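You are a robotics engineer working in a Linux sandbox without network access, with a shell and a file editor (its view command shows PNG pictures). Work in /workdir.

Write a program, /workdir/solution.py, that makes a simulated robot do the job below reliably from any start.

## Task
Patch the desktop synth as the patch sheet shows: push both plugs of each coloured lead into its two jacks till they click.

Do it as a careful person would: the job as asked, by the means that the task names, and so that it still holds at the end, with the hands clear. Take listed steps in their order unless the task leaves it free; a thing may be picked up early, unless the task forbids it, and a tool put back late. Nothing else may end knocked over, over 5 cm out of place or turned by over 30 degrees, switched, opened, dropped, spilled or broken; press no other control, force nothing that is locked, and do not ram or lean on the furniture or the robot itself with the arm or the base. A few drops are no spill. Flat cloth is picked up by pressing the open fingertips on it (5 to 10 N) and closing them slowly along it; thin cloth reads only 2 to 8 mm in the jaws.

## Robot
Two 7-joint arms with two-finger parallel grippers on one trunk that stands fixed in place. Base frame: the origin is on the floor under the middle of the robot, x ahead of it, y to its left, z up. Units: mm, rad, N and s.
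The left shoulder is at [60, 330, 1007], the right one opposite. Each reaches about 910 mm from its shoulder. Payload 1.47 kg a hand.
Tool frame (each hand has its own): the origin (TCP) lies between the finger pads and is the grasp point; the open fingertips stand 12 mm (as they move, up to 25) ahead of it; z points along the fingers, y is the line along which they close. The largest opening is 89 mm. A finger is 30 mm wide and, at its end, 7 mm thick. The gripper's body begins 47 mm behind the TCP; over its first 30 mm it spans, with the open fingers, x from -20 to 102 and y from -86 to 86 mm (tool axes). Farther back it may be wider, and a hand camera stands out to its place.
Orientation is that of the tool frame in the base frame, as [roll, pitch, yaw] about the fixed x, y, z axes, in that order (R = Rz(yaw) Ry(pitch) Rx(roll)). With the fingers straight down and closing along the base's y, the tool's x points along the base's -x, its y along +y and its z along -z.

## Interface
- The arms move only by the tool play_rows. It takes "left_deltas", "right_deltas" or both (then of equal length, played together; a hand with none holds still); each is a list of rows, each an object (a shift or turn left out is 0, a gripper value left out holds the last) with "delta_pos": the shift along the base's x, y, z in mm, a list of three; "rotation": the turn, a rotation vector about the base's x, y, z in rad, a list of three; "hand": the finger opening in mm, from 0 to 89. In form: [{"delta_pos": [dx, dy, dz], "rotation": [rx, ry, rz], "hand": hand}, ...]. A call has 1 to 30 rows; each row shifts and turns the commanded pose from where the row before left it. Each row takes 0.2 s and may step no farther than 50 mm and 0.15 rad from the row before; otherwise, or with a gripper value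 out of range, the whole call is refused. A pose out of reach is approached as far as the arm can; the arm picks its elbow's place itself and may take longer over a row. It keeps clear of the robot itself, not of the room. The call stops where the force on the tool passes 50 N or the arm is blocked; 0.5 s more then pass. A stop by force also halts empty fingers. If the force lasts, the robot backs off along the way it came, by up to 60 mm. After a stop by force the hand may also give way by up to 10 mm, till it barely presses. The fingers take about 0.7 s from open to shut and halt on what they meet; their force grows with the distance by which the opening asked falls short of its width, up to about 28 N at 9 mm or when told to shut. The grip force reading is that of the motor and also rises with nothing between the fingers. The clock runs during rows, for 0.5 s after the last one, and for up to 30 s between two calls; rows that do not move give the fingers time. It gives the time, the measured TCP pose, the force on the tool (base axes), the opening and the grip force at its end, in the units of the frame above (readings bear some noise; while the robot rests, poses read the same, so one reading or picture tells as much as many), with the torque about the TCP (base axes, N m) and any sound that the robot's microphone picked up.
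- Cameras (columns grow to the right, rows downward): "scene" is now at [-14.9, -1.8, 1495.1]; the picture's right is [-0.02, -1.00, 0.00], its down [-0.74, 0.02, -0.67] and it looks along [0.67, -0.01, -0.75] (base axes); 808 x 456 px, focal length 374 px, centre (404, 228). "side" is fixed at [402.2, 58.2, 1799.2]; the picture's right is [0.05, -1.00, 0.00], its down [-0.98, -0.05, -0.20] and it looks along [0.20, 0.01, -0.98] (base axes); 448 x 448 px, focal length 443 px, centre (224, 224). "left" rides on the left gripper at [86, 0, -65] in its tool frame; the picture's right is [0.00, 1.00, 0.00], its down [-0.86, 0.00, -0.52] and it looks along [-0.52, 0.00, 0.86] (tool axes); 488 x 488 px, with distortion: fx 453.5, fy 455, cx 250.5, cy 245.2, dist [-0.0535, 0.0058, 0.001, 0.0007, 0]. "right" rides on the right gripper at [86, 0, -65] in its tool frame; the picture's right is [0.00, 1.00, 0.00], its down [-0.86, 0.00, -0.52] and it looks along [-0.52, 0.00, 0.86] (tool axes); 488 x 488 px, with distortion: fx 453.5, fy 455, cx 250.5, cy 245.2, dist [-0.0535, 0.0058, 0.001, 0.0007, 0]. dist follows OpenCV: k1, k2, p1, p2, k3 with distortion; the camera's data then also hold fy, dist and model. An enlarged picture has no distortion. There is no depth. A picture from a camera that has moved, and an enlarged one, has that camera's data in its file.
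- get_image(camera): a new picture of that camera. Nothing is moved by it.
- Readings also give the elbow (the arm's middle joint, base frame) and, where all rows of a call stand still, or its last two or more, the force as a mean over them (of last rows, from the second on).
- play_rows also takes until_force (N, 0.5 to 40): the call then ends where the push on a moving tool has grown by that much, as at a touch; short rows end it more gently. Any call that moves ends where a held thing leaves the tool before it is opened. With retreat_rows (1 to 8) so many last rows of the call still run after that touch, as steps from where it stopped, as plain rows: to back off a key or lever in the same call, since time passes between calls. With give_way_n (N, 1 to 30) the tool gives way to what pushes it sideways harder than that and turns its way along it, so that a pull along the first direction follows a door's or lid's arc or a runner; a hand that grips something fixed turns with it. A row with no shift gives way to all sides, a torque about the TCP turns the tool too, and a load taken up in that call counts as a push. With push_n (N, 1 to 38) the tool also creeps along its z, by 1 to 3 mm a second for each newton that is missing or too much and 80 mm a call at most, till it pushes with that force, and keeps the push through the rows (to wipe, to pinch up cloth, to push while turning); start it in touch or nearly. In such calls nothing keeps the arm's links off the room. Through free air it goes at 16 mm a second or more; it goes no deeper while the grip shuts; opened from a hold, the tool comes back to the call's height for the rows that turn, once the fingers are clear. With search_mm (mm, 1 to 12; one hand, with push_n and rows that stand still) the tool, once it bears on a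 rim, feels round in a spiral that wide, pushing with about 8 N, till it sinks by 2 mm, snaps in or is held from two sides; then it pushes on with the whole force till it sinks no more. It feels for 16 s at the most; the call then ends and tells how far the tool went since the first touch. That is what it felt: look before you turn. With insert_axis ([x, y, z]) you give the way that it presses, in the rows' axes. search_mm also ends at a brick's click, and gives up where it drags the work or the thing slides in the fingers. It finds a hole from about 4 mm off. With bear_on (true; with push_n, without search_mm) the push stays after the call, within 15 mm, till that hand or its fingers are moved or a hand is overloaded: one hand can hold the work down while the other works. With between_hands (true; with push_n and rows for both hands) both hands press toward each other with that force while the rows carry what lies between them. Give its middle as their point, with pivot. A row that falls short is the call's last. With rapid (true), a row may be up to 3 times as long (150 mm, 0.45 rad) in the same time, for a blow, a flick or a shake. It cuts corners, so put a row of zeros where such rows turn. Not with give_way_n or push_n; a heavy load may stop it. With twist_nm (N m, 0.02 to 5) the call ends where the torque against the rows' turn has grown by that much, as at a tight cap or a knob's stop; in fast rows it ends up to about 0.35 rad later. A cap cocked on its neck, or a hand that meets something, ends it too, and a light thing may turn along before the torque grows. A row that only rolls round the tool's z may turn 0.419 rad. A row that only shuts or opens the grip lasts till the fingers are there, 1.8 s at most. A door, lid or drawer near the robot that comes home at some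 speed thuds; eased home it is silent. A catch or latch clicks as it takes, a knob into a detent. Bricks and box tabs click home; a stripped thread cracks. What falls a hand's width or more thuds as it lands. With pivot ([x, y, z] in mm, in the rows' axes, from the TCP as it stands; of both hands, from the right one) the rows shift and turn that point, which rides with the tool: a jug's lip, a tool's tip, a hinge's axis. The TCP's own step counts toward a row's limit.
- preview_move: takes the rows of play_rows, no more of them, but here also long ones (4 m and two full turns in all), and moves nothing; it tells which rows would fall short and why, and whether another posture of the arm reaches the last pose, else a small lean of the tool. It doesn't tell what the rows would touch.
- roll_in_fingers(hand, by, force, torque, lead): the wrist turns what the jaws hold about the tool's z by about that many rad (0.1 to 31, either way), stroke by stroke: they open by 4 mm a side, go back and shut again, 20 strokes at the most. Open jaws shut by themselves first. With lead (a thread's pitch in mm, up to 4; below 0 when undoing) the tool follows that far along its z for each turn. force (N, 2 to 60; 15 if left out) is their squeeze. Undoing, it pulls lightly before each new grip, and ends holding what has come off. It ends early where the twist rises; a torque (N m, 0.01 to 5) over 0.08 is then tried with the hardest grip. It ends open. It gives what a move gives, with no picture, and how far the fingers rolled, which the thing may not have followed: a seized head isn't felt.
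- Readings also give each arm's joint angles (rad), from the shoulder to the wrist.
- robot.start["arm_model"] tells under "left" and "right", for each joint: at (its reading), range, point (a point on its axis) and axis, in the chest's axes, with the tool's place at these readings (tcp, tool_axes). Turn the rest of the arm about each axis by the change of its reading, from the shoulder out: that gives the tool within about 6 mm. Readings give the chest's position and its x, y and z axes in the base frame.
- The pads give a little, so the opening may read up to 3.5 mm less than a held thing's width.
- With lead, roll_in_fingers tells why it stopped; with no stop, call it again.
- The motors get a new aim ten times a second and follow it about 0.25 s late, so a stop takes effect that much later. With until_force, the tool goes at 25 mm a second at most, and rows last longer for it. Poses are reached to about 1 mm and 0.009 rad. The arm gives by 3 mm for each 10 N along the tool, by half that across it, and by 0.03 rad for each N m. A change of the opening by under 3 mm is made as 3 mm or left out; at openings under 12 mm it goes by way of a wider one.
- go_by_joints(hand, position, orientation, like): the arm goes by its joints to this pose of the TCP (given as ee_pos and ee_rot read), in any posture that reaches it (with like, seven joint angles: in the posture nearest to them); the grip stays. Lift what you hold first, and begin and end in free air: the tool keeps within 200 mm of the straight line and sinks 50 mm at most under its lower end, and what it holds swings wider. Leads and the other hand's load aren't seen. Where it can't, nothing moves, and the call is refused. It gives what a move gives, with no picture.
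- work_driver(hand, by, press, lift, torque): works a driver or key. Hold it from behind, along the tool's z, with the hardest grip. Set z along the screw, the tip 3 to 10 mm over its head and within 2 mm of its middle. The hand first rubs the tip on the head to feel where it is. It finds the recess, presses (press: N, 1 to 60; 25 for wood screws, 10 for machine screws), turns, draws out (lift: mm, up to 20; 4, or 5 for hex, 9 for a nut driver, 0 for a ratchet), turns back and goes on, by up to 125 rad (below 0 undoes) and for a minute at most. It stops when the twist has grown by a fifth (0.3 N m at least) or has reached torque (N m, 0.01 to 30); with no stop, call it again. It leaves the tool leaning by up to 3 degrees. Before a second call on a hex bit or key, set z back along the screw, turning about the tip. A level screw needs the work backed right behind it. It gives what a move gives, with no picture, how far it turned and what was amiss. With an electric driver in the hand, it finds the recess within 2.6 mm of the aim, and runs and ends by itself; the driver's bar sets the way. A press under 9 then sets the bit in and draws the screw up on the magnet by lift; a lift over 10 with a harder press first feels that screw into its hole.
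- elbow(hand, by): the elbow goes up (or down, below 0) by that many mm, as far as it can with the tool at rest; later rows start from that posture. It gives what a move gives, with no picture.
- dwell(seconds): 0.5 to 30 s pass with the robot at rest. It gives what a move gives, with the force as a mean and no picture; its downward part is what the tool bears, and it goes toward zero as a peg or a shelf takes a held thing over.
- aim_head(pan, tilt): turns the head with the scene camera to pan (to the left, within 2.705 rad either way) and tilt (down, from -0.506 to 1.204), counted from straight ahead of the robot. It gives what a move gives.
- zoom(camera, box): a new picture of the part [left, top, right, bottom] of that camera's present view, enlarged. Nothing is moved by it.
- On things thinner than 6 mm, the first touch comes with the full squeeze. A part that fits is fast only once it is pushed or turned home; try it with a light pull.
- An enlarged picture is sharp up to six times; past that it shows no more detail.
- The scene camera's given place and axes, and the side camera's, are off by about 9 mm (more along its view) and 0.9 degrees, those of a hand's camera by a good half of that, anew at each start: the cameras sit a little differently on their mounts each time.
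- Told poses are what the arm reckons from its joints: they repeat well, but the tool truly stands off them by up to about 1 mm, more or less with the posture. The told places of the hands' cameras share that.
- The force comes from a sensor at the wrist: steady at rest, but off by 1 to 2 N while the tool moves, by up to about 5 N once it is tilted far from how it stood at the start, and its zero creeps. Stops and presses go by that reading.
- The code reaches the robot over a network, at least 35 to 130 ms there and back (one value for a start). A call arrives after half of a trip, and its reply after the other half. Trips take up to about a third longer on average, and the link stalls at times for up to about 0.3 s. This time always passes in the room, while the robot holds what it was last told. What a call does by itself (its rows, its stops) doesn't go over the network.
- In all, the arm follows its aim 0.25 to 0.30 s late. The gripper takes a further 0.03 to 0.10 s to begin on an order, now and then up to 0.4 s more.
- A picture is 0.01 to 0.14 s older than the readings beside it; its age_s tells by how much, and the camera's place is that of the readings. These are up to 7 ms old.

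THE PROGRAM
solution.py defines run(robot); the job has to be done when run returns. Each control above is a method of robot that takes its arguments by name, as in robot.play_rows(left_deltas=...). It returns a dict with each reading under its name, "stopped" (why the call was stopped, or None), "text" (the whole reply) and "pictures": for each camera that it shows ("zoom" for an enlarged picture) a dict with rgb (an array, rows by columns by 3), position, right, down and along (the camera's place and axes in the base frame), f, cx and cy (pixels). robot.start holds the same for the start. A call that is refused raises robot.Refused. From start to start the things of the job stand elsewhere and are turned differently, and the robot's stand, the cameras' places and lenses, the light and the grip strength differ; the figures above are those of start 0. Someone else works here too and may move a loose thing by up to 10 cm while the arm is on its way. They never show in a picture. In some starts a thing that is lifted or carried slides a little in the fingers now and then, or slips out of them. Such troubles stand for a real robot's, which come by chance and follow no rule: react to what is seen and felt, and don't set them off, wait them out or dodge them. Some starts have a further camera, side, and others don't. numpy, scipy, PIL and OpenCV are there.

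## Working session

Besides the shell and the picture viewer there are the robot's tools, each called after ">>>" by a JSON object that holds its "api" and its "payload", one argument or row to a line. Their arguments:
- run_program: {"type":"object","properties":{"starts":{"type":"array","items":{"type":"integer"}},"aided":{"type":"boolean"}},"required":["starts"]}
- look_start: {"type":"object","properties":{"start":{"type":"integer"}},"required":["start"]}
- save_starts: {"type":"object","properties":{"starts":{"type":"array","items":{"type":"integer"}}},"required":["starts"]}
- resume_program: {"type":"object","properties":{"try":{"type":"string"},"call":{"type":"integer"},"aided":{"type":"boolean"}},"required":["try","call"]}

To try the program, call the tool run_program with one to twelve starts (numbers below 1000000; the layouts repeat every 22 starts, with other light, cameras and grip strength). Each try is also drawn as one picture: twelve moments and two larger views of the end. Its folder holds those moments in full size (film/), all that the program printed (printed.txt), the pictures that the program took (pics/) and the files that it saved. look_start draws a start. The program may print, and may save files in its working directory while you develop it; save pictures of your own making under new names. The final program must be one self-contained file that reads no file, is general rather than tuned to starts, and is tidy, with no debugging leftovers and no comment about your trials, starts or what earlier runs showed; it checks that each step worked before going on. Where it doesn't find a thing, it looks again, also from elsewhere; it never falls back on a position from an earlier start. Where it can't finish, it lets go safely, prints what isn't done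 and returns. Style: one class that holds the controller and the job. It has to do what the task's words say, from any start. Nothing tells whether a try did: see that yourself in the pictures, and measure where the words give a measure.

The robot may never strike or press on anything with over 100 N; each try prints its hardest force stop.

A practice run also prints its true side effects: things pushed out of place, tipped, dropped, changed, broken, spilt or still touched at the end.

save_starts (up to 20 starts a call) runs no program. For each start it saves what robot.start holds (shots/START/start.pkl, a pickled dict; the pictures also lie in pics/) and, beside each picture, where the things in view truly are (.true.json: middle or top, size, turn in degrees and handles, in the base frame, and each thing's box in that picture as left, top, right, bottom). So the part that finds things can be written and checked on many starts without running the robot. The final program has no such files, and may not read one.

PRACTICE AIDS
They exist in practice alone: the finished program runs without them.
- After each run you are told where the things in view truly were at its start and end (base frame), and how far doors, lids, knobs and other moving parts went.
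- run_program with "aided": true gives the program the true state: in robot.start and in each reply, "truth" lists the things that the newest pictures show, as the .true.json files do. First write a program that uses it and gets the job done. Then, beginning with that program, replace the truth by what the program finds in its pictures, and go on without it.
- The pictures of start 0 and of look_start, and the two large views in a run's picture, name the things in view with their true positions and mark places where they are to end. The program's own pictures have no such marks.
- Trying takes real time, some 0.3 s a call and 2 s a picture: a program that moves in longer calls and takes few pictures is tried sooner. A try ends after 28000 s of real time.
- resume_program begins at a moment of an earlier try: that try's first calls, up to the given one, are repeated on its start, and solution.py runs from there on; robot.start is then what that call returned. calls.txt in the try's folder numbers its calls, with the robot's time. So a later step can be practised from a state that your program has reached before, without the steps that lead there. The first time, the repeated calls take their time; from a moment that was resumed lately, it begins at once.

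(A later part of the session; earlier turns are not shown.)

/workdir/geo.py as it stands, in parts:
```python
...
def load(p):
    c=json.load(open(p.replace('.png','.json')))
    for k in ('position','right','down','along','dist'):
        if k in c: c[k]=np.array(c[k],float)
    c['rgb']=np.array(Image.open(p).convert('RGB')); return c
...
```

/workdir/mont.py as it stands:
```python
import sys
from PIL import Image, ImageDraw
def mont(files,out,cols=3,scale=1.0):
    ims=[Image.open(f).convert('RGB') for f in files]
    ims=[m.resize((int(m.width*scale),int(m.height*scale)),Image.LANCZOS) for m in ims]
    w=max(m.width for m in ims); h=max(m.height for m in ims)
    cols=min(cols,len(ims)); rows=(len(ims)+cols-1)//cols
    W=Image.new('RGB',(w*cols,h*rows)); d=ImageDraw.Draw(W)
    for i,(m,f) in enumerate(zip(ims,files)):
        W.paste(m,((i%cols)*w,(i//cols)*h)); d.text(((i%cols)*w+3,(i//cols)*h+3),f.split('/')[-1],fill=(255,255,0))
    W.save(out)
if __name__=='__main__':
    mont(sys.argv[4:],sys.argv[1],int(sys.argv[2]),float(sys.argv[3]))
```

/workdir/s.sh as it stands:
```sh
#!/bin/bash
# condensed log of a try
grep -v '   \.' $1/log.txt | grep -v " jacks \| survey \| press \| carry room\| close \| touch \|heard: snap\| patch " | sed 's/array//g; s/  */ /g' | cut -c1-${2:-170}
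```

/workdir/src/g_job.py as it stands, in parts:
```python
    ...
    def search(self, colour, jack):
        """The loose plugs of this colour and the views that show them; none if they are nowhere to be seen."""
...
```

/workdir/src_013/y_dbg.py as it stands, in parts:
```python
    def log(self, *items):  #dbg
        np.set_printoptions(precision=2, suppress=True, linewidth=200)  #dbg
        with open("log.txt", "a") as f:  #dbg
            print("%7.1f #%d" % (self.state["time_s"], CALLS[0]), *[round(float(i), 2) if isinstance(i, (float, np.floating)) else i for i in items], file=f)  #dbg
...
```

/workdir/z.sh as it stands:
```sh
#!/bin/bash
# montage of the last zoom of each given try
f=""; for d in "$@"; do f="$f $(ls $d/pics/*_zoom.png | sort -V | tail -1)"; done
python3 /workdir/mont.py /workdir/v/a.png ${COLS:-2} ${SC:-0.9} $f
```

```bash
cd /workdir; for s in 2 3 4 5 7 8 9 14; do echo "== start $s"; grep "SETBACK\|PROUD\| mend \|leave stopped\|REFUSED\|via parking\|NOTE" runs/021_start$s/log.txt | grep -v "heard: snap" | sed 's/  */ /g; s/hand out of reach, approached as far as the arm can/OOR/' | cut -c1-190 | head -30; done
```

```text
== start 2
 419.4 #266 SETBACK purple 7 the plug is no longer where it was
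 1081.2 #695 SETBACK red 8 the fingers did not close on the plug alone
 1434.7 #906 via parking 9.18
 1442.6 #909 PROUD set() -0.86
 1442.6 #909 via parking 8.49
 1463.8 #923 PROUD set() 0.34
== start 3
 517.6 #318 via parking -8.67
 520.3 #319 SETBACK red 8 there is no free way for the arm
 823.5 #506 SETBACK yellow 1 the fingers met something above the plug
 1204.9 #790 SETBACK orange 0 the fingers met something above the plug
 1660.4 #1082 via parking 8.17
 1673.5 #1090 via parking 7.42
 1686.7 #1098 via parking 8.37
 1699.7 #1106 via parking 8.13
== start 4
 174.3 #109 via parking -0.61
 184.4 #113 SETBACK purple 13 the plug is no longer where it was
 206.5 #129 SETBACK purple 13 the plug is no longer where it was
 225.6 #144 SETBACK purple 13 the plug is no longer where it was
 445.4 #306 SETBACK purple 13 the pin did not find the hole
 488.8 #324 SETBACK green 5 the plug is no longer where it was
 1053.6 #670 REFUSED [ 0.24 0.24 0.03 2.08 -0.61 0.13 0.68] [-0.58 -0.36 0. 2.03 0. 1.47 0. ] it found no way there; nothing moved
 1483.0 #930 SETBACK pink 6 the plug is no longer where it was
 1499.2 #942 SETBACK pink 6 the plug is no longer where it was
 1519.4 #957 SETBACK pink 6 the plug is no longer where it was
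 1547.4 #975 SETBACK pink 6 the plug lies where the fingers cannot take it
 1564.1 #986 PROUD set() -0.95
 1579.1 #995 via parking 7.51
 1588.7 #999 PROUD set() -1.22
 1701.1 #1073 SETBACK purple 13 the plug did not click
 1709.9 #1082 via parking -11.54
 1719.2 #1086 mend 0.07 [-0.5 -0.81 1.02] True
 1719.2 #1086 SETBACK purple 13 the plug is not seen in its jack
 1742.1 #1101 SETBACK purple 13 the lead caught on something
 1744.3 #1104 SETBACK in recover the lead caught on something
 1746.1 #1105 SETBACK in recover the lead caught on something
 1895.9 #1203 SETBACK pink 6 the plug lies where the fingers cannot take it
 1926.3 #1221 SETBACK pink 6 the plug lies where the fingers cannot take it
 1954.4 #1239 SETBACK pink 6 the plug lies where the fingers cannot take it
 1984.3 #1257 SETBACK pink 6 the plug lies where the fingers cannot take it
 1998.9 #1268 PROUD set() -0.49
 2013.1 #1277 via parking 7.44
 2022.8 #1281 PROUD set() -1.09
 2047.6 #1296 SETBACK pink 6 the plug lies where the fingers cannot take it
 2076.9 #1314 SETBACK pink 6 the plug lies where the fingers cannot take it
== start 5
 403.0 #248 leave stopped [-9.7 1.5 11.4] [-0.4 -1.4 -2.6]
 406.8 #251 leave stopped [-9.5 0.9 14.1] [-0.3 -0.7 -0.1]
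 937.9 #563 NOTE l 2 {} off [ 0.49 0.98 -38.6 ] F [-0.1, 0.2, 0.8] q [-0.75 2.05 1.51 2.51 -0.17 -1.66 -1.91] ['left OOR: row 1 (row 1: joint 2, 6 at its end (1 is at the shoulder); short by
 938.8 #564 NOTE l 2 {} off [ 1.5 2.4 -35.2] F [-0.3, 0.2, 0.7] q [-0.76 2.05 1.54 2.52 -0.15 -1.65 -1.94] ['left OOR: row 1 (row 1: joint 2, 6 at its end (1 is at the shoulder); short by 12
 939.9 #565 NOTE l 2 {} off [ 0.7 1. -38. ] F [-0.1, -0.4, 0.4] q [-0.75 2.04 1.57 2.52 -0.13 -1.66 -1.94] ['left OOR: row 1 (row 1: joint 2, 6 at its end (1 is at the shoulder); short by 16
 1040.0 #624 leave stopped [ -9.8 -11.3 69.3] [-0.1 0.1 -1.5]
 1414.0 #913 SETBACK blue 14 the pin did not find the hole
 1733.2 #1104 PROUD set() -1.07
 1754.6 #1118 PROUD set() -0.73
== start 7
 1436.6 #894 SETBACK pink 15 the plug is no longer where it was
 1630.1 #1008 leave stopped [-10. -0.6 6.3] [-0.6 -0.7 -1.4]
 1633.8 #1011 leave stopped [-14.3 -1.1 8.9] [-0.8 0. -0.6]
 1640.9 #1014 SETBACK pink 15 the plug did not click
 1655.7 #1027 via parking -1.01
 1665.6 #1031 mend 0.74 [-0.99 0.13 1.55] True
 1695.3 #1053 SETBACK pink 15 the plug does not come out
 1722.2 #1075 via parking -1.87
 1732.4 #1079 mend 0.89 [-0.59 0.99 8.07] False
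 1757.2 #1099 leave stopped [-13.1 -0.5 11.7] [-0.8 -0.3 -0.8]
 1760.9 #1102 leave stopped [-14.6 -0.7 12.3] [-0.9 -0.9 -0.7]
 1776.5 #1112 via parking 5.73
 1786.8 #1116 PROUD set() -1.2
 1802.1 #1127 PROUD set() -1.24
== start 8
 135.9 #86 via parking -8.55
 135.9 #86 SETBACK purple 13 there is no free way for the arm
 275.3 #172 SETBACK green 5 the plug is no longer where it was
 296.6 #184 SETBACK green 5 the plug is no longer where it was
 316.1 #196 SETBACK green 5 the plug is no longer where it was
 494.3 #313 leave stopped [-2.6 3.3 9.3] [-1.9 0.7 -1.6]
 497.7 #316 leave stopped [-1.5 2.6 11.3] [-1.8 0.4 -1.4]
 502.0 #319 leave stopped [-7.1 2.4 14.8] [-1. 0.1 0. ]
 1567.3 #988 via parking 4.26
 1579.1 #996 via parking 4.88
 1595.5 #1007 PROUD set() -1.5
 1595.5 #1007 via parking 7.74
 1618.2 #1022 PROUD set() -0.54
== start 9
 289.8 #183 via parking 8.15
 390.9 #247 SETBACK green 5 the fingers met something above the plug
 407.7 #260 SETBACK green 5 the plug is no longer where it was
 803.1 #509 SETBACK pink 15 the plug lies where the fingers cannot take it
 839.7 #532 SETBACK pink 15 the plug lies where the fingers cannot take it
 874.6 #555 SETBACK pink 15 the plug lies where the fingers cannot take it
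 910.9 #578 SETBACK pink 15 the plug lies where the fingers cannot take it
 1543.3 #985 PROUD {10} -1.22
 1556.4 #994 PROUD {10} -0.44
 1568.7 #1003 mend 0.89 [-0. -0.08 -0.82] False
 1722.9 #1112 PROUD set() -1.5
 1736.0 #1121 PROUD set() -0.8
== start 14
 638.2 #386 via parking 7.48
 1070.6 #658 SETBACK pink 15 the plug did not click
 1079.3 #667 via parking -1.26
 1088.9 #671 mend 0.83 [-0.38 -0.25 1.1 ] True
 1586.6 #1005 PROUD set() -0.78
 1601.4 #1014 via parking 9.56
 1611.0 #1018 PROUD set() -1.5
```

```bash
cd /workdir; COLS=3 SC=0.62 ./z.sh runs/021_start{2,3,4,5,7,8,9,14}
```

```text
(no output)
```

View /workdir/v/a.png

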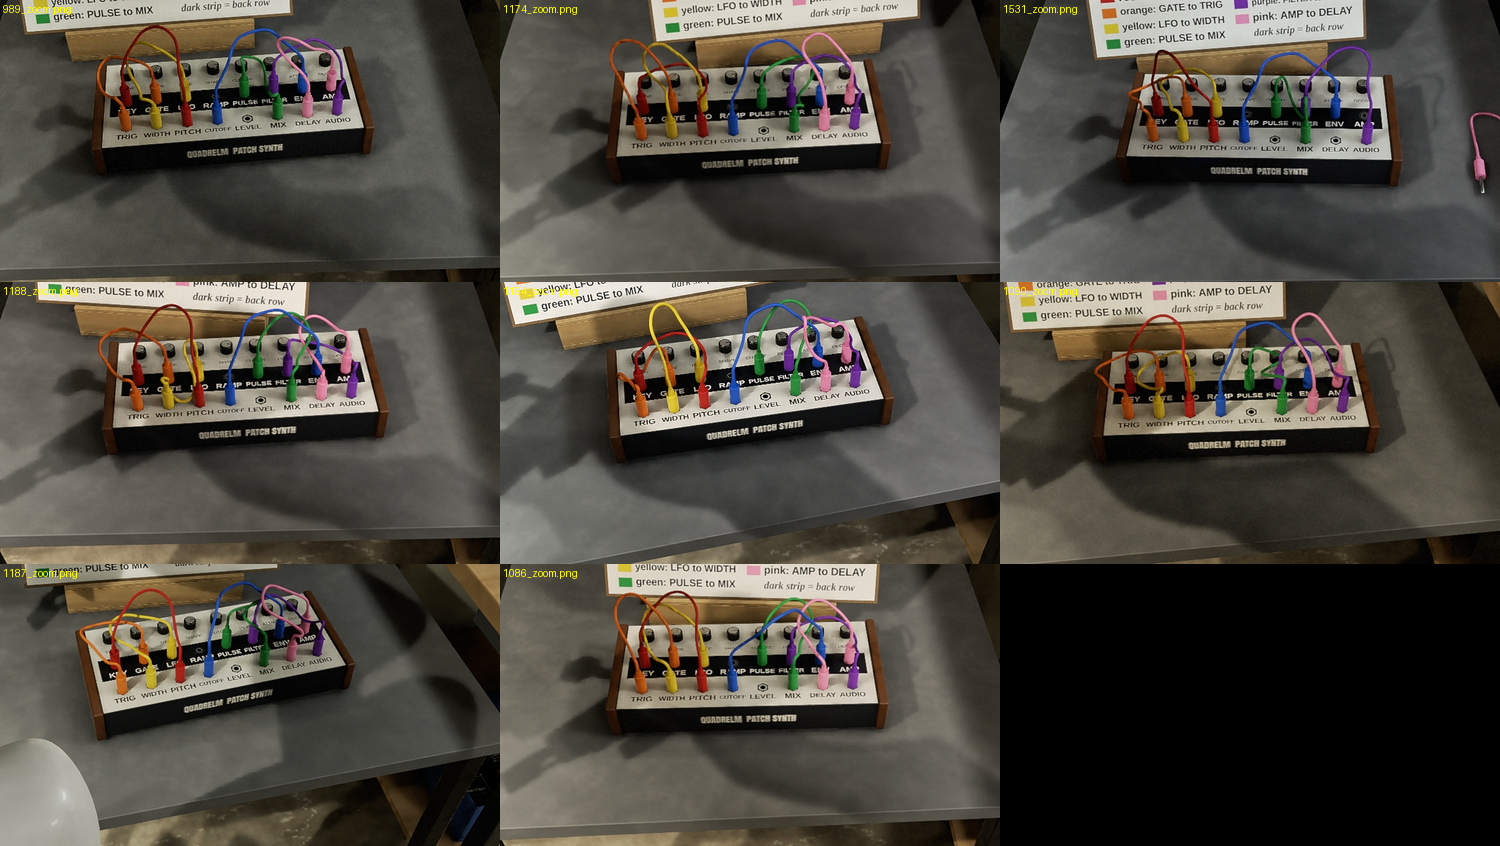

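```bash
cd /workdir; for s in 2 3 4 5 7 8 9 14; do grep -B6 "no longer where" runs/021_start$s/log.txt | grep " close \| plan " | sed "s/^/s$s/; s/  */ /g" | cut -c1-170; done; echo; for s in 2 3 4; do grep -n "force" runs/021_start$s/calls.txt | grep -v until_force | head -3;  grep -B3 -A3 "50 N\|passed" runs/021_start$s/log.txt | sed 's/  */ /g' | cut -c1-220 | head -12; done
```

```text
s2 413.7 #263 plan right direct 1.4 [ -42.77 -137.34 -45.6 ] [-0.02 -0.27 0.96] [-8.78 -0. 25.55] 79.0 24.0 False
s2 419.4 #266 close 0.99 0.97 [ 0.36 0.91 -5.03] [ 0.02 0.04 -0.27]
s4 184.4 #113 close 0.6 0.06 [-0.06 0.02 -5.51] [-0.01 -0.01 -0.01]
s4 201.5 #126 plan right direct 1.67 [ 93.11 -68.29 -37.21] [-0.5 0.01 0.86] [-13.81 -0. 25.19] 65.0 24.0 False
s4 206.5 #129 close 0.9 0.9 [ 2.98 -1.56 -3.43] [ 0.07 -0.04 -0.1 ]
s4 220.1 #141 plan right direct 2.29 [ 93.18 -67.84 -37.04] [-0.49 0.27 0.83] [-11.06 0. 31.08] 65.0 24.0 False
s4 225.6 #144 close 0.9 0.82 [ 3.2 -1.3 -2.93] [ 0.18 -0.05 -0.23]
s4 482.4 #321 plan left direct 4.75 [-133.36 -147.33 -45.06] [0.09 0.3 0.95] [-7.66 -0. 28.16] 72.0 24.0 True
s4 488.8 #324 close 0.97 0.9 [ 0.4 -0.72 -6.35] [ 0.02 -0.06 -0.32]
s4 1478.5 #927 plan right direct 0.24 [329.37 -37.14 7.7 ] [-0.03 0.13 0.99] [-20.89 -0. 15.68] 79.0 24.0 False
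s4 1483.0 #930 close 0.57 0.0 [ 0.25 -0.31 -0.73] [ 0. -0.01 -0.02]
s4 1494.2 #939 plan right direct 0.54 [331.25 -33.47 6.86] [-0.06 0.13 0.99] [-20.03 -0. 23.68] 65.0 24.0 False
s4 1499.2 #942 close 0.51 0.0 [0.14 0.02 0.07] [-0. -0. 0.]
s4 1514.8 #954 plan right shift 0.06 [332.25 -27.75 9.1 ] [ 0.05 -0.01 1. ] [-7.78 0. 10.17] 130.0 24.0 False
s4 1519.4 #957 close 0.47 -0.1 [0. 0.03 0.44] [ 0. -0. 0.02]
s4 2123.6 #1342 plan right direct 0.38 [332.04 -32.9 0.99] [-0.14 0.28 0.95] [-20.89 0. 15.68] 79.0 24.0 False
s4 2128.6 #1345 close 0.5 0.03 [-0. 0.04 0.37] [-0. 0.01 0.02]
s7 1429.8 #891 plan right direct 4.21 [210.03 9.72 -32.3 ] [ 0.07 -0.96 0.28] [ 0.6 -0. 30.98] 42.0 24.0 False
s7 1436.6 #894 close 0.74 0.7 [ 0.48 -0.52 -4.16] [-0.02 0.02 0. ]
s8 268.8 #169 plan left direct 0.0 [-173.62 -116.6 -53.33] [-0. -0. 1.] [-18.88 0. 25.98] 79.0 24.0 False
s8 275.3 #172 close 0.75 0.26 [-0.21 0.11 0.62] [-0. 0. 0.]
s8 289.6 #181 plan left direct 1.4 [-173.23 -116.23 -53.84] [-0. -0. 1.] [-8.78 -0. 25.55] 79.0 24.0 False
s8 296.6 #184 close 0.73 0.2 [-0.08 0.07 0.25] [-0. 0. 0.]
s8 310.3 #193 plan left direct 1.92 [-173.47 -116.55 -53.1 ] [-0. -0. 1.] [-9.2 -0. 38.13] 50.0 24.0 False
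s8 316.1 #196 close 0.75 0.24 [-0.03 0.03 0.23] [ 0. -0. 0.]
s9 400.4 #257 plan left shift 0.32 [-202.44 -111.37 -45.66] [-0.21 0.2 0.96] [-23.04 -0. 13.86] 115.0 24.0 True
s9 407.7 #260 close 0.98 1.0 [-3.2 -3.8 -6.52] [-0.14 -0.17 -0.29]

 1637.3 #1066 press 2.48 [-2.6 -0.8 29.6] 6.8 13
 1638.1 #1067 . r 1 {} off [ 8.11 -0.17 32.52] F [-5.7, 0.2, 32.1] q [ 0.52 0.61 -0.29 1.94 -0.35 -0.15 0.54] []
 1638.1 #1067 press 2.23 [-2.4 -0.3 32.4] 6.8 13
 1639.3 #1068 NOTE r 1 {} off [ 8.33 -0.68 32.92] F [-5.2, 1.9, 1.6] q [ 0.52 0.61 -0.29 1.95 -0.35 -0.15 0.54] stopped in row 1 (right hand): the force on the tool passed its limit at 50 N (the reading ['heard: snap']
 1639.3 #1068 press -0.4 [-1.9 1.4 1.9] 7.1 14
 1640.1 #1069 . r 1 {} off [ 0.57 -0.42 2.5 ] F [-6.0, 1.2, 4.3] q [ 0.52 0.61 -0.29 1.95 -0.34 -0.15 0.54] []
 1640.1 #1069 press -0.4 [-2.7 0.7 4.6] 7.1 14
 1861.2 #1181 press 0.01 [-3.4 -2.3 33.7] 6.3 11
 1862.0 #1182 . r 1 {} off [ 7.04 5.67 34.41] F [-1.3, -1.4, 35.0] q [ 0.62 0.68 -0.28 1.77 -0.53 0.01 0.81] []
 1862.0 #1182 press -1.34 [-1.6 -1.4 34.9] 6.9 11
 1863.5 #1183 NOTE r 1 {} off [ 6.42 6.39 35.41] F [-1.9, -1.5, 3.8] q [ 0.62 0.68 -0.28 1.78 -0.53 0.01 0.8 ] stopped in row 1 (right hand): the force on the tool passed its limit at 50 N (the reading ['heard: snap']
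 1863.5 #1183 press -3.38 [-2.2 -1.5 3.7] 6.9 12
 1864.4 #1184 . r 1 {} off [0.66 0.45 2.5 ] F [-0.8, -1.8, 5.3] q [ 0.63 0.68 -0.29 1.78 -0.53 0. 0.8 ] []
 1864.4 #1184 press -3.36 [-1.1 -1.8 5.2] 6.9 12
```

```bash
cd /workdir; cat runs/021_start*/log.txt | grep " gauge " | awk '{print $4}' | sort -n | awk '{a[NR]=$1} END{for(i=0;i<=20;i++) printf "%s ", a[int(1+(NR-1)*i/20)]; print NR}'; echo sweeps stopped; grep -c "sweep stopped" runs/021_start*/log.txt; grep -h "sweep stopped" runs/021_start*/log.txt | sed 's/  */ /g' | head -20; echo top grips; cat runs/021_start*/log.txt | grep " top grip " | awk '{printf "%s ", $5}'; echo; grep -c " peck " runs/021_start*/log.txt; grep -h " inspect " runs/021_start*/log.txt | sed 's/\[ */[/; s/  */ /g' | awk '{print $4,$5,$6,$9,$10}' | sort -k2,2n | awk '{k=$1" "$2; s[k]=s[k]" "$3"/"$4} END{for(k in s) print k, s[k]}' | sed 's/\]//g' | sort -k2,2n
```

```text
-4.11 -3.26 -2.5 -2.24 -2.15 -1.89 -1.61 -1.49 -1.4 -1.21 -1.03 -0.83 -0.64 -0.51 -0.32 -0.24 0.01 0.26 0.8 1.58 2.39 120
sweeps stopped
runs/021_start14/log.txt:5
runs/021_start2/log.txt:3
runs/021_start3/log.txt:4
runs/021_start4/log.txt:0
runs/021_start5/log.txt:6
runs/021_start7/log.txt:6
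runs/021_start8/log.txt:1
runs/021_start9/log.txt:2
 1340.5 #830 sweep stopped 30 [-4.65 7.77 32.3 ] [-1.6 -0.8 0.6]
 1343.7 #832 sweep stopped 90 [-20.72 -1.19 32.24] [-1. -1.6 0.5]
 1347.0 #834 sweep stopped 150 [-12.17 -16.72 31.12] [2.6 0.5 0.4]
 1349.7 #836 sweep stopped 210 [ 3.27 -7.25 33.34] [1.9 1.3 0.4]
 1532.8 #963 sweep stopped 90 [-15.47 -1.72 32.1 ] [ 0.4 -1.7 0.2]
 555.5 #354 sweep stopped 180 [ 1.86 -24.46 30.1 ] [ 2.2 0.3 -0.1]
 1137.0 #721 sweep stopped 180 [ -1.33 -22.57 32.02] [ 2.5 1.4 -0.4]
 1378.6 #860 sweep stopped 240 [ 14.46 -11.03 30.7 ] [ 0. 1.2 -0.7]
 757.7 #460 sweep stopped 120 [-13.55 -8.21 32.77] [ 1.7 -1.8 -0.4]
 1334.5 #873 sweep stopped 0 [ 1.16 10.25 31.66] [-1.9 -0.6 0.5]
 1348.2 #879 sweep stopped 300 [10.13 1.56 31.12] [-3.9 -0.7 0.4]
 1604.5 #1036 sweep stopped 240 [11.37 -8.13 30.55] [-2.5 2.6 -0.9]
 799.5 #475 sweep stopped 240 [ 16.53 -11.03 30.96] [ 1.6 -1.6 2. ]
 814.9 #481 sweep stopped 180 [ 0.28 -19.88 29.9 ] [ 2.7 -1. -0.2]
 1191.7 #716 sweep stopped 0 [ 0.7 7.8 30.62] [-1.5 -0.6 1.4]
 1196.3 #719 sweep stopped 120 [-12.85 -6.96 33.54] [ 3.6 -0.3 2. ]
 1198.8 #721 sweep stopped 180 [-0.8 -3.24 32.48] [2.1 1.1 1.7]
 1482.7 #942 sweep stopped 150 [-8.48 -9.94 31.73] [ 1.6 -0.6 -0.4]
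 964.0 #575 sweep stopped 180 [ -0.05 -11.81 34.28] [1.9 0.6 2.7]
 1238.8 #767 sweep stopped 180 [ 0.08 -24.09 31.1 ] [ 2.4 0. -0.3]
top grips
6.9 8.1 7.2 7.2 7.2 7.2 7.2 7.2 7.2 6.0 7.2 12.9 5.7 7.5 6.3 7.6 8.0 7.6 6.8 7.6 6.4 7.2 7.6 7.6 7.2 7.2 7.6 7.8 7.1 7.8 8.1 7.8 7.8 7.8 7.8 7.8 7.1 7.8 6.8 7.8 6.8 7.3 7.3 7.3 7.3 7.6 7.3 6.3 7.3 7.3 6.3 14.5 14.5 13.9 6.3 7.8 7.0 6.7 7.8 7.8 7.8 7.0 7.0 6.7 7.0 7.1 8.0 7.1 7.7 7.7 6.5 7.7 7.1 7.7 6.5 7.7 8.0 7.7 7.6 8.0 7.1 6.7 7.6 8.0 7.1 6.3 7.6 7.1 7.6 7.6 7.6 7.5 6.8 7.5 6.8 7.5 7.1 7.1 6.8 6.8 8.2 7.5 
runs/021_start14/log.txt:32
runs/021_start2/log.txt:19
runs/021_start3/log.txt:44
runs/021_start4/log.txt:53
runs/021_start5/log.txt:61
runs/021_start7/log.txt:56
runs/021_start8/log.txt:31
runs/021_start9/log.txt:48
orange 0  0.91/-0.35 0.94/-1.91 0.96/-1.6 0.98/-0.95 0.98/-1.12 0.98/-1.22 0.99/-0.49 0.99/-1.14 1.0/-0.67 1.0/-0.78 1.0/-1.15
yellow 1  0.8/-1.64 0.82/-1.45 0.84/-1.36 0.87/-1.07 0.88/-0.66 0.98/-0.74 0.99/-0.9 1.0/-0.47 1.0/-0.89 1.0/-0.99 1.0/-1.27
red 2  0.81/-1.65 0.87/-0.76 0.98/-1.12 0.99/-0.77 0.99/-2.44 1.0/-0.25 1.0/-0.73 1.0/-0.88 1.0/-0.97 1.0/-1.18 1.0/-1.2
blue 3  0.86/-1.33 0.87/-3.23 0.99/-2.01 1.0/-0.11 1.0/-0.32 1.0/-0.39 1.0/-0.6 1.0/-0.65 1.0/-0.76 1.0/-1.17 1.0/-1.27
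green 5  0.88/-0.95 0.88/-1.3 0.97/1.31 0.99/-0.42 0.99/-0.44 1.0/-0.96 1.0/-1.09 1.0/-1.15 1.0/-1.3 1.0/-1.84 1.0/-2.55
pink 6  0.91/-0.22 0.93/-0.36 0.97/-1.29 0.98/-0.78 0.99/-0.47 1.0/-2.5 1.0/0.97
purple 7  0.81/0.62 0.91/-0.74 0.98/-1.24 0.99/-0.63 1.0/-0.19 1.0/-0.6 1.0/-0.77 1.0/-0.78 1.0/-1.29 1.0/-2.22 1.0/0.71
red 8  0.66/-1.02 0.7/-0.94 0.73/-1.28 0.81/-0.68 0.84/-1.49 0.85/-1.33 0.86/-1.41 0.87/-1.34 0.89/-1.13 0.91/-1.12 0.95/-1.7
orange 9  0.82/-1.08 0.85/-1.76 0.85/-2.2 0.88/-1.13 0.89/-0.52 0.89/-0.99 0.9/-1.12 0.9/-1.45 0.91/-1.17 0.92/-0.86 0.93/-0.98
yellow 10  0.59/-0.74 0.68/-1.22 0.78/-1.19 0.78/0.22 0.79/-1.34 0.79/-1.41 0.8/-1.14 0.81/-0.8 0.81/-2.49 0.83/-0.95 0.86/-1.02
green 12  0.73/-0.93 0.76/-1.92 0.84/-1.01 0.84/-1.17 0.84/-1.25 0.84/-1.61 0.87/0.17 0.88/-1.36 0.95/-0.73 0.95/-0.98 0.96/-1.16
purple 13  0.68/-1.87 0.69/-0.99 0.74/0.34 0.77/-0.8 0.81/-1.38 0.82/-1.16 0.84/-1.29 0.85/-1.85 0.87/-0.15 0.91/-0.18
blue 14  0.63/-1.47 0.66/-0.82 0.71/-1.14 0.73/-2.33 0.78/0.22 0.82/-0.68 0.89/-0.54 0.91/-1.01 0.92/-0.79 0.92/-1.21 0.95/-0.52
pink 15  0.58/-1.4 0.64/-3.01 0.69/-0. 0.73/-0.99 0.74/-0.91 0.74/-0.96
```

```bash
cd /workdir; cat > pr2.py <<'EOF'
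import sys,re
for d in sys.argv[1:]:
    cur=None; out=[]
    for l in open(d+'/log.txt'):
        if '====' in l: cur=[l.split()[-1],0,0,None,None]; out.append(cur)
        m=re.search(r' press (\S+) \[(.*?)\] (\S+) (\d+)',l)
        if m and cur:
            h=float(m[1]); f=[float(x) for x in m[2].split()]; c=int(m[4])
            if cur[3] is None: cur[3]=c
            if c==cur[3]: cur[1]=max(cur[1],f[2]); cur[2]=h
            else: cur[4]=h
    print(d[-8:],' '.join('%s:%d@%.0f%s'%(j,f,h,'' if e is not None else '!') for j,f,h,c,e in out if c is not None))
EOF
python3 pr2.py runs/021_start*; grep -A60 "1[56][0-9][0-9]\.[0-9] #10[0-9][0-9] peck" runs/021_start3/log.txt | grep -v "^--" | sed -n '/peck/,$p' | sed 's/  */ /g' | cut -c1-140 | grep "off\|grip\|peck" | tail -32
```

```text
_start14 7:23@2 13:11@3 5:15@3 12:11@5 1:15@3 10:10@4 2:21@10 8:17@2 6:20@2 15:37@-2! 15:10@3 3:13@3 14:27@-0 0:18@3 9:10@4
1_start2 1:18@2 10:22@1 5:13@2 12:15@4 7:24@10 13:23@3 3:14@4 14:15@2 0:22@1 9:23@10 2:12@3 8:8@2 6:9@4 15:17@10
1_start3 7:17@4 13:8@4 5:16@10 12:13@3 2:16@2 8:11@2 3:19@2 14:16@4 1:21@3 10:25@3 0:10@3 9:19@3 6:19@4 15:32@2
1_start4 7:20@3 13:8@24! 5:10@3 12:9@5 1:15@4 10:15@3 0:21@4 9:13@3 2:8@2 8:25@11 3:15@3 14:29@2 13:22@-14! 13:34@-1
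1_start5 7:17@2 13:15@3 1:10@2 10:20@1 5:11@3 12:12@3 6:20@4 15:21@9 0:12@3 9:17@2 3:25@10 14:9@22! 14:22@9 2:12@1 8:16@3
1_start7 7:14@3 13:21@11 5:23@2 12:21@4 0:12@3 9:22@2 3:14@4 14:17@4 2:18@1 8:15@4 1:18@2 10:25@11 6:21@2 15:38@2! 15:16@8! 15:32@2
1_start8 7:11@3 13:19@4 5:16@10 12:12@3 1:12@5 10:15@3 0:11@3 9:12@4 2:15@3 8:18@10 3:16@3 14:23@11 6:9@4 15:14@4
1_start9 1:14@5 10:21@3 7:9@3 13:14@3 5:12@2 12:8@3 6:8@3 3:10@4 14:15@3 0:19@3 9:16@3 2:14@2 8:10@2 10:41@-1! 15:18@2
 1617.4 #1045 . r 1 {} off [ 0.87 -1.41 4.55] F [-3.0, 1.8, 4.4] q [ 0.58 0.65 -0.36 1.97 -0.34 -0.21 0.57] []
 1618.3 #1046 . r 1 {} off [ 1.05 -1.84 5.09] F [-4.3, 1.0, 5.5] q [ 0.55 0.65 -0.33 1.97 -0.35 -0.2 0.56] []
 1619.2 #1047 . r 1 {} off [ 1.32 -1.83 6.49] F [-5.4, 1.1, 6.9] q [ 0.56 0.65 -0.34 1.97 -0.35 -0.2 0.56] []
 1620.1 #1048 . r 1 {} off [ 1.82 -1.95 7.89] F [-4.4, 0.8, 8.8] q [ 0.56 0.66 -0.34 1.97 -0.35 -0.2 0.57] []
 1620.9 #1049 . r 1 {} off [ 2.02 -1.88 8.59] F [-4.9, 0.9, 9.2] q [ 0.58 0.66 -0.36 1.97 -0.33 -0.21 0.58] []
 1622.0 #1050 . r 2 {} off [ 0. -0.3 0. ] F [-2.2, 3.5, 0.0] q [ 0.58 0.66 -0.36 1.97 -0.33 -0.22 0.57] []
 1624.7 #1052 . r 5 {} off [ 0.78 -1.68 2.22] F [-3.3, 0.5, -0.3] q [ 0.5 0.58 -0.28 1.94 -0.36 -0.11 0.54] []
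 1626.0 #1053 top grip 6.8
 1626.8 #1054 . r 1 {} off [ 0.59 -1.19 3.92] F [-5.5, 1.0, 3.6] q [ 0.51 0.58 -0.28 1.94 -0.36 -0.11 0.54] []
 1627.7 #1055 . r 1 {} off [ 1.15 -1.34 6.92] F [-5.8, 0.9, 6.3] q [ 0.52 0.58 -0.29 1.95 -0.36 -0.12 0.54] []
 1628.5 #1056 . r 1 {} off [ 2.2 -1.46 9.92] F [-4.8, 0.9, 9.2] q [ 0.5 0.58 -0.27 1.94 -0.36 -0.12 0.54] []
 1629.4 #1057 . r 1 {} off [ 2.65 -1.18 12.52] F [-4.6, 1.1, 11.9] q [ 0.52 0.59 -0.3 1.95 -0.35 -0.13 0.54] []
 1630.3 #1058 . r 1 {} off [ 3.44 -1.06 15.42] F [-5.6, 0.0, 14.1] q [ 0.52 0.59 -0.29 1.94 -0.35 -0.12 0.54] []
 1631.1 #1059 . r 1 {} off [ 4.03 -0.81 17.92] F [-5.8, 0.5, 17.7] q [ 0.51 0.59 -0.28 1.94 -0.35 -0.12 0.54] []
 1632.0 #1060 . r 1 {} off [ 4.68 -0.81 20.42] F [-5.8, 0.5, 19.9] q [ 0.52 0.59 -0.29 1.94 -0.35 -0.13 0.54] []
 1632.9 #1061 . r 1 {} off [ 3.93 -0.71 16.52] F [-3.1, 1.3, 14.9] q [ 0.53 0.6 -0.3 1.94 -0.35 -0.13 0.55] []
 1633.7 #1062 . r 1 {} off [ 4.77 -0.85 19.52] F [-4.7, 1.0, 17.7] q [ 0.53 0.61 -0.3 1.94 -0.35 -0.13 0.55] []
 1634.6 #1063 . r 1 {} off [ 5.49 -0.8 21.22] F [-4.5, 1.0, 19.7] q [ 0.53 0.61 -0.3 1.94 -0.35 -0.13 0.55] []
 1635.5 #1064 . r 1 {} off [ 5.65 -0.65 24.12] F [-6.2, 0.3, 23.7] q [ 0.53 0.61 -0.3 1.94 -0.35 -0.14 0.55] []
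 1636.3 #1065 . r 1 {} off [ 6.42 -0.69 27.02] F [-6.0, -0.1, 26.8] q [ 0.54 0.61 -0.31 1.94 -0.34 -0.15 0.55] []
 1637.3 #1066 . r 1 {} off [ 7.43 -0.51 29.82] F [-5.9, -0.3, 29.3] q [ 0.52 0.61 -0.29 1.94 -0.35 -0.14 0.54] []
 1638.1 #1067 . r 1 {} off [ 8.11 -0.17 32.52] F [-5.7, 0.2, 32.1] q [ 0.52 0.61 -0.29 1.94 -0.35 -0.15 0.54] []
 1639.3 #1068 NOTE r 1 {} off [ 8.33 -0.68 32.92] F [-5.2, 1.9, 1.6] q [ 0.52 0.61 -0.29 1.95 -0.35 -0.15 0.54] stopped in row 1 (right hand
 1640.1 #1069 . r 1 {} off [ 0.57 -0.42 2.5 ] F [-6.0, 1.2, 4.3] q [ 0.52 0.61 -0.29 1.95 -0.34 -0.15 0.54] []
 1641.0 #1070 . r 1 {} off [0. 0. 0.] F [-4.1, 1.5, 2.2] q [ 0.52 0.61 -0.3 1.95 -0.34 -0.15 0.54] []
 1646.1 #1072 . r 17 {'until_force': 4} off [-0.22 -0.63 -0.87] F [-3.4, 1.0, -0.4] q [ 0.63 0.35 -0.39 2.15 -0.37 -0.08 0.53] []
 1647.2 #1073 . r 2 {} off [-1.12 -0.53 -0.57] F [-3.8, 1.3, -0.1] q [ 0.58 0.25 -0.32 2.12 -0.35 0.04 0.48] []
 1649.8 #1074 . r 0 joints off [-0.39 0.09 0.1 ] F [-2.3, 1.1, -0.7] q [-0.63 -0.36 0. 2.03 0. 1.47 -0.01] []
 1652.3 #1075 . l 0 joints off [-0.19 -0.32 -0.62] F [0.0, -0.5, -0.5] q [ 0.4 -0.11 0.06 2.35 -0.02 0.02 0.02] []
 1654.3 #1076 . l 3 {} off [ 0.41 -0.82 -0.02] F [-0.3, -0.5, -0.4] q [ 0.4 -0.11 0.05 2.35 -0.01 0.02 0.02] []
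 1656.9 #1078 . l 0 joints off [-0.32 -0.42 0.24] F [-0.4, -0.3, -0.4] q [ 0.37 0.55 -0.02 2.57 0. -1.25 0.01] []
 1659.0 #1080 . l 0 joints off [-0.05 -0.44 0.6 ] F [-0.3, 0.5, -0.1] q [ 1.38 0.64 -0.64 2.42 0.78 -0.81 -0.17] []
```

View /workdir/runs/021_start3/film.png

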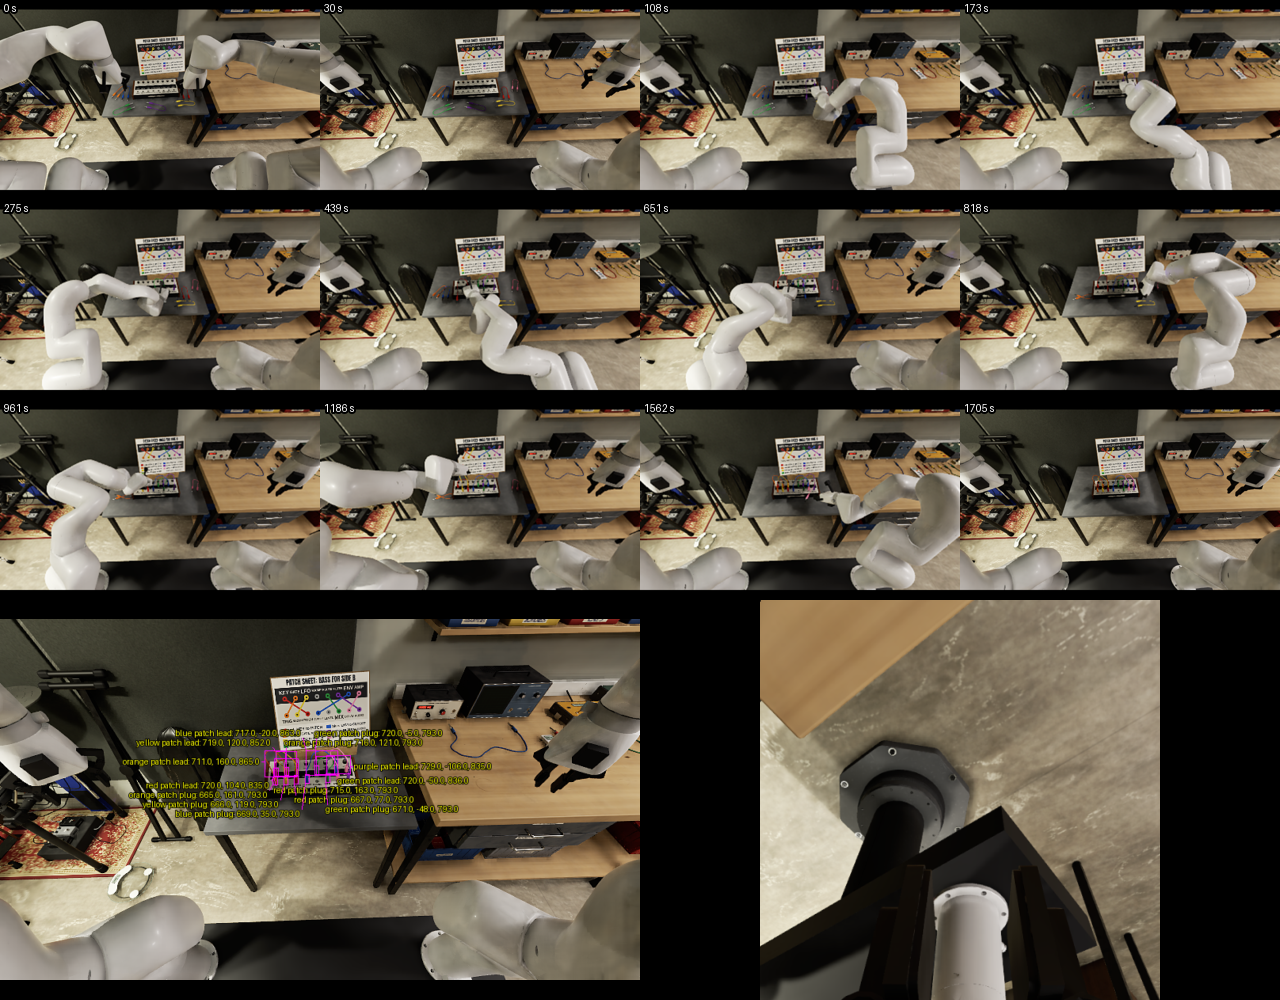

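```bash
cd /workdir; ls runs/021_start3; cat runs/021_start3/printed.txt | cut -c1-300; ./s.sh runs/021_start4 190 | sed -n '/==== pink 6/,$p' | head -24
```

```text
calls.txt
film
film.png
log.txt
marks.pkl
pics
printed.txt
solution.py
Setback: there is no free way for the arm.
Setback: there is no free way for the arm.
Setback: there is no free way for the arm.
Setback: there is no free way for the arm.
All leads are patched.
 1466.9 #920 ==== pink 6
 1472.3 #923 follow 0.8 0.8 [4, 6, 15] [ 0.3 0.4 0. -0.01]
 1478.5 #927 found pink [(0.99, ([356.4, -21.3, -58.5]), ([-1. , 0.09, 0. ])), (0.98, ([312.3, -18.6, -57.8]), ([-1. , 0.08, 0. ])), (0.85, ([329.4, -37.1, 7.7]), ([-0.99, 0.1 , -0.04]))]
 1478.5 #927 plan right direct 0.24 [329.37 -37.14 7.7 ] [-0.03 0.13 0.99] [-20.89 -0. 15.68] 79.0 24.0 False
 1483.0 #930 SETBACK pink 6 the plug is no longer where it was
 1483.0 #932 ==== pink 6
 1487.8 #935 follow 0.8 0.8 [4, 6, 15] [ 0.76 0.2 0. -0.11]
 1494.2 #939 found pink [(1.0, ([356. , -21.9, -57.7]), ([-1. , 0.1, 0. ])), (1.0, ([311.5, -18.8, -57.8]), ([-1. , 0.1, 0. ])), (0.77, ([331.2, -33.5, 6.9]), ([-0.99, 0.12, -0.07]))]
 1494.2 #939 plan right direct 0.54 [331.25 -33.47 6.86] [-0.06 0.13 0.99] [-20.03 -0. 23.68] 65.0 24.0 False
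 1499.2 #942 SETBACK pink 6 the plug is no longer where it was
 1499.2 #944 ==== pink 6
 1508.2 #950 follow 0.8 0.8 [4, 6, 15] [ 0.37 0.06 0. -0.04]
 1514.8 #954 found pink [(1.0, ([356.1, -22.1, -57.1]), ([-0.99, 0.1 , 0. ])), (0.99, ([312. , -19.3, -57. ]), ([-1. , 0.1, 0. ])), (0.75, ([332.3, -27.8, 9.1]), ([-0.99, 0.1 , 0.05]))]
 1514.8 #954 plan right shift 0.06 [332.25 -27.75 9.1 ] [ 0.05 -0.01 1. ] [-7.78 0. 10.17] 130.0 24.0 False
 1519.4 #957 SETBACK pink 6 the plug is no longer where it was
 1519.4 #959 ==== pink 6
 1525.1 #963 follow 0.8 0.8 [4, 6, 15] [ 0.59 -0.14 0. -0.04]
 1531.6 #967 found pink [(1.0, ([311.9, -19.2, -57.5]), ([-1. , 0.09, 0. ])), (1.0, ([355.8, -21.8, -58.1]), ([-0.99, 0.11, 0. ])), (0.69, ([332.4, -24.4, 8.7]), ([-0.99, 0.11, 0.05]))]
 1547.4 #975 found pink [(1.0, ([311.7, -18.4, -51.1]), ([-1. , 0.1, 0. ])), (0.95, ([352.2, -19.6, -43.5]), ([-0.92, 0.23, 0.31])), (0.83, ([340.3, -13. , -15.1]), ([-0.4 , 0.4 , 0.83]))]
 1547.4 #975 SETBACK pink 6 the plug lies where the fingers cannot take it
 1547.4 #977 ==== inspection 0
 1554.7 #979 follow 0.82 0.82 [4, 6, 11, 13] [-0.22 -0.06 0. -0. ]
 1564.1 #986 inspect red 2 1.0 [ 0.1 -0.08 -0.88] False
 1564.1 #986 inspect red 8 0.87 [-0.16 0.23 -1.34] False
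```

```bash
cd /workdir; cat > t.py <<'EOF'
import pickle,numpy as np,re
np.set_printoptions(precision=3,suppress=True,linewidth=170)
def marks(d):
    f=open(d+'/marks.pkl','rb'); out=[]
    while True:
        try: out.append(pickle.load(f))
        except EOFError: return out
for s in (2,3,4,5,7,8,9,14):
    d=f'runs/021_start{s}'; m=marks(d)[-1][2]
    for h in ('left','right'):
        if h in m['synth_by_hand']: print(s,h,m['synth_by_hand'][h],m['mounts'][h])
    zs={'l':[],'r':[]}; hand=None
    for l in open(d+'/log.txt'):
        mm=re.search(r'   \. ([lr]) ',l)
        if mm: hand=mm[1]
        if ' found ' in l:
            for sc,p,a in re.findall(r'\(([\d.]+), array\(\[(.*?)\]\), array\(\[(.*?)\]\)',l):
                p=[float(x) for x in p.split(',')]; a=[float(x) for x in a.split(',')]
                if float(sc)>0.9 and abs(a[2])<0.03 and p[2]<-40: zs[hand].append('%d:%.1f'%(p[0],p[2]+51))
    for h in zs: print('    ',h,' '.join(zs[h][:16]))
EOF
python3 t.py; grep " jacks " runs/021_start4/log.txt | sed 's/  */ /g'
```

```text
2 left [677.772  17.795 789.348   0.073] [ 4.186 -5.167  1.038  0.002 -0.005 -0.005]
2 right [679.419  17.375 787.51    0.071] [ 1.484 -1.756 -2.072 -0.011  0.002  0.   ]
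     l -178:-0.8 -238:-0.6 -281:-0.3 -339:-0.9 -382:-0.5
     r 128:-0.5 118:-0.7 -43:0.7 -36:1.3 267:-0.5 225:-0.5 314:1.7 357:1.2 111:1.5
3 left [669.131  14.248 789.184   0.031] [-1.862  4.428  2.378 -0.008 -0.007  0.001]
3 right [670.328  15.282 788.608   0.032] [-0.572 -3.669  3.213 -0.002 -0.008 -0.001]
     l -198:-1.3 -216:-1.4 -235:0.3 -279:0.6
     r -74:-0.7 -60:-0.6 225:0.0 269:-0.1 166:-0.9 159:-1.0 165:-0.9 159:-1.1 320:1.5 362:1.3 90:0.0
4 left [672.352  23.995 789.46   -0.032] [-1.078  1.976 -2.758 -0.    -0.     0.002]
4 right [674.388  27.549 792.913  -0.026] [-4.692 -4.508  0.142  0.002  0.007 -0.007]
     l 9:-0.9 17:-0.9 -123:-0.9 -132:-1.0 207:-0.8 184:-0.9 -311:-0.5 -352:-0.5 229:-0.5 -74:-1.0 -270:-0.7 -230:-1.1 311:-0.1 311:-0.1 311:-0.9 355:-1.1
     r 7:-8.8 15:-8.8 206:-8.0 182:-8.4 228:-8.2 272:-8.2 356:-7.5 312:-6.8 356:-6.7 311:-6.8 356:-6.1 312:-6.0 311:-6.5 355:-7.1 311:-6.0 355:-8.2
5 left [655.406  18.867 789.618   0.061] [ 1.176 -4.844  2.305 -0.001  0.012  0.008]
5 right [656.173  17.641 789.146   0.062] [-3.318  0.61  -1.12  -0.004  0.005 -0.004]
     l -149:-1.3 -141:-1.2 -338:-1.4 -383:-1.3 -295:-1.5 -250:-1.6
     r -33:-0.3 -45:-0.5 144:-0.4 312:-1.7 356:-2.0 269:-0.5 225:-1.1
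7 left [ 651.904 -119.435  789.342   -0.043] [-0.329 -3.626  6.948  0.003  0.005 -0.007]
7 right [ 650.301 -121.164  788.527   -0.046] [2.502 1.195 3.129 0.007 0.006 0.026]
     l -303:-0.9 -342:-0.9 -263:-1.5 -218:-1.4
     r -23:1.5 -136:-0.7 -125:-1.2 282:0.3 239:-0.2 190:1.1 176:1.3 315:0.3 358:1.0 96:1.3
8 left [655.716 -82.247 791.315  -0.063] [-1.418 -1.674 -2.366 -0.002  0.017 -0.012]
8 right [655.47  -80.507 788.04   -0.065] [  2.786   1.415 -14.076   0.      0.009   0.   ]
     l -173:-2.3 -172:-2.2 -171:-3.1 -173:-2.8 -173:-2.1 -172:-2.4 -173:-2.0 -172:-2.2 -367:-2.3 -323:-2.8 -249:-2.6 -293:-2.3
     r 9:0.1 22:0.3 190:1.4 174:1.4 226:-0.9 269:-0.9 -50:0.9 73:1.0 324:1.7
9 left [554.069 363.    788.784   0.832] [ 4.506 -3.111 -2.656  0.001 -0.01  -0.001]
9 right [550.871 364.125 787.105   0.837] [ 7.129  0.2   -8.016 -0.003  0.005  0.003]
     l 132:-0.2 132:-0.4 -46:-0.1 -45:-0.5 -202:-0.6 -191:-0.8 -191:-1.0 -202:0.2 -191:0.4 92:-0.4 77:-0.7 313:0.3 94:0.3 -268:0.1 -235:0.1 -17:-0.9
     r 
14 left [656.335   7.794 789.256  -0.026] [-1.146 -0.006 -9.82   0.007 -0.001 -0.009]
14 right [659.194  12.128 791.006  -0.015] [ 0.278 -4.062  0.921  0.001  0.005 -0.003]
     l -158:-1.0 -162:-0.8 -253:0.4 -222:-0.7 -6:-0.6 -342:-0.7 -388:-0.9
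     r -21:-2.9 -38:-2.8 141:-2.4 123:-2.6 263:-2.4 219:-2.5 321:-1.8 365:-2.5
 12.7 #9 jacks 16 [673.96 22.04 787.66 -0.03] [ 0. 0. -0. -0. -0. 0.] 0.02
 14.8 #11 jacks 14 [673.61 21.74 787.27 -0.03] [ 0.03 0.28 0.23 -0. -0. 0. ] 0.03
 17.6 #13 jacks 8 [670.86 23.42 786.98 -0.03] [-0.14 3.48 -0.74 -0. -0. 0. ] 0.03
 21.7 #16 jacks 10 [671.23 23.41 788.26 -0.03] [-0.36 2.92 -1.77 0. -0. 0. ] 0.05
 23.1 #18 jacks 10 [671.25 23.43 788.25 -0.03] [-0.35 2.87 -1.72 0. -0. 0. ] 0.05
 27.7 #21 jacks 7 [671.67 23.95 789.46 -0.03] [-1.08 1.98 -2.76 -0. -0. 0. ] 0.08
 34.3 #26 jacks 12 [670.57 22.81 791.19 -0.03] [-0. 0. -0. -0. 0. -0.] 0.04
 36.2 #28 jacks 11 [672.3 21.41 791.22 -0.03] [ 0.01 -0.29 0.11 0. 0.01 0. ] 0.05
 38.8 #30 jacks 7 [672.46 25.74 789.54 -0.03] [-3.65 -2.27 2.11 -0. 0.01 -0. ] 0.1
 42.8 #33 jacks 10 [672.6 26.21 791.4 -0.03] [-3.86 -2.85 1.06 0. 0.01 0. ] 0.1
 44.9 #35 jacks 13 [672.77 26.6 792.33 -0.03] [-4.7 -3.09 0.34 0. 0.01 -0.01] 0.18
 48.5 #37 jacks 10 [673.71 27.51 792.91 -0.03] [-4.69 -4.51 0.14 0. 0.01 -0.01] 0.2
```

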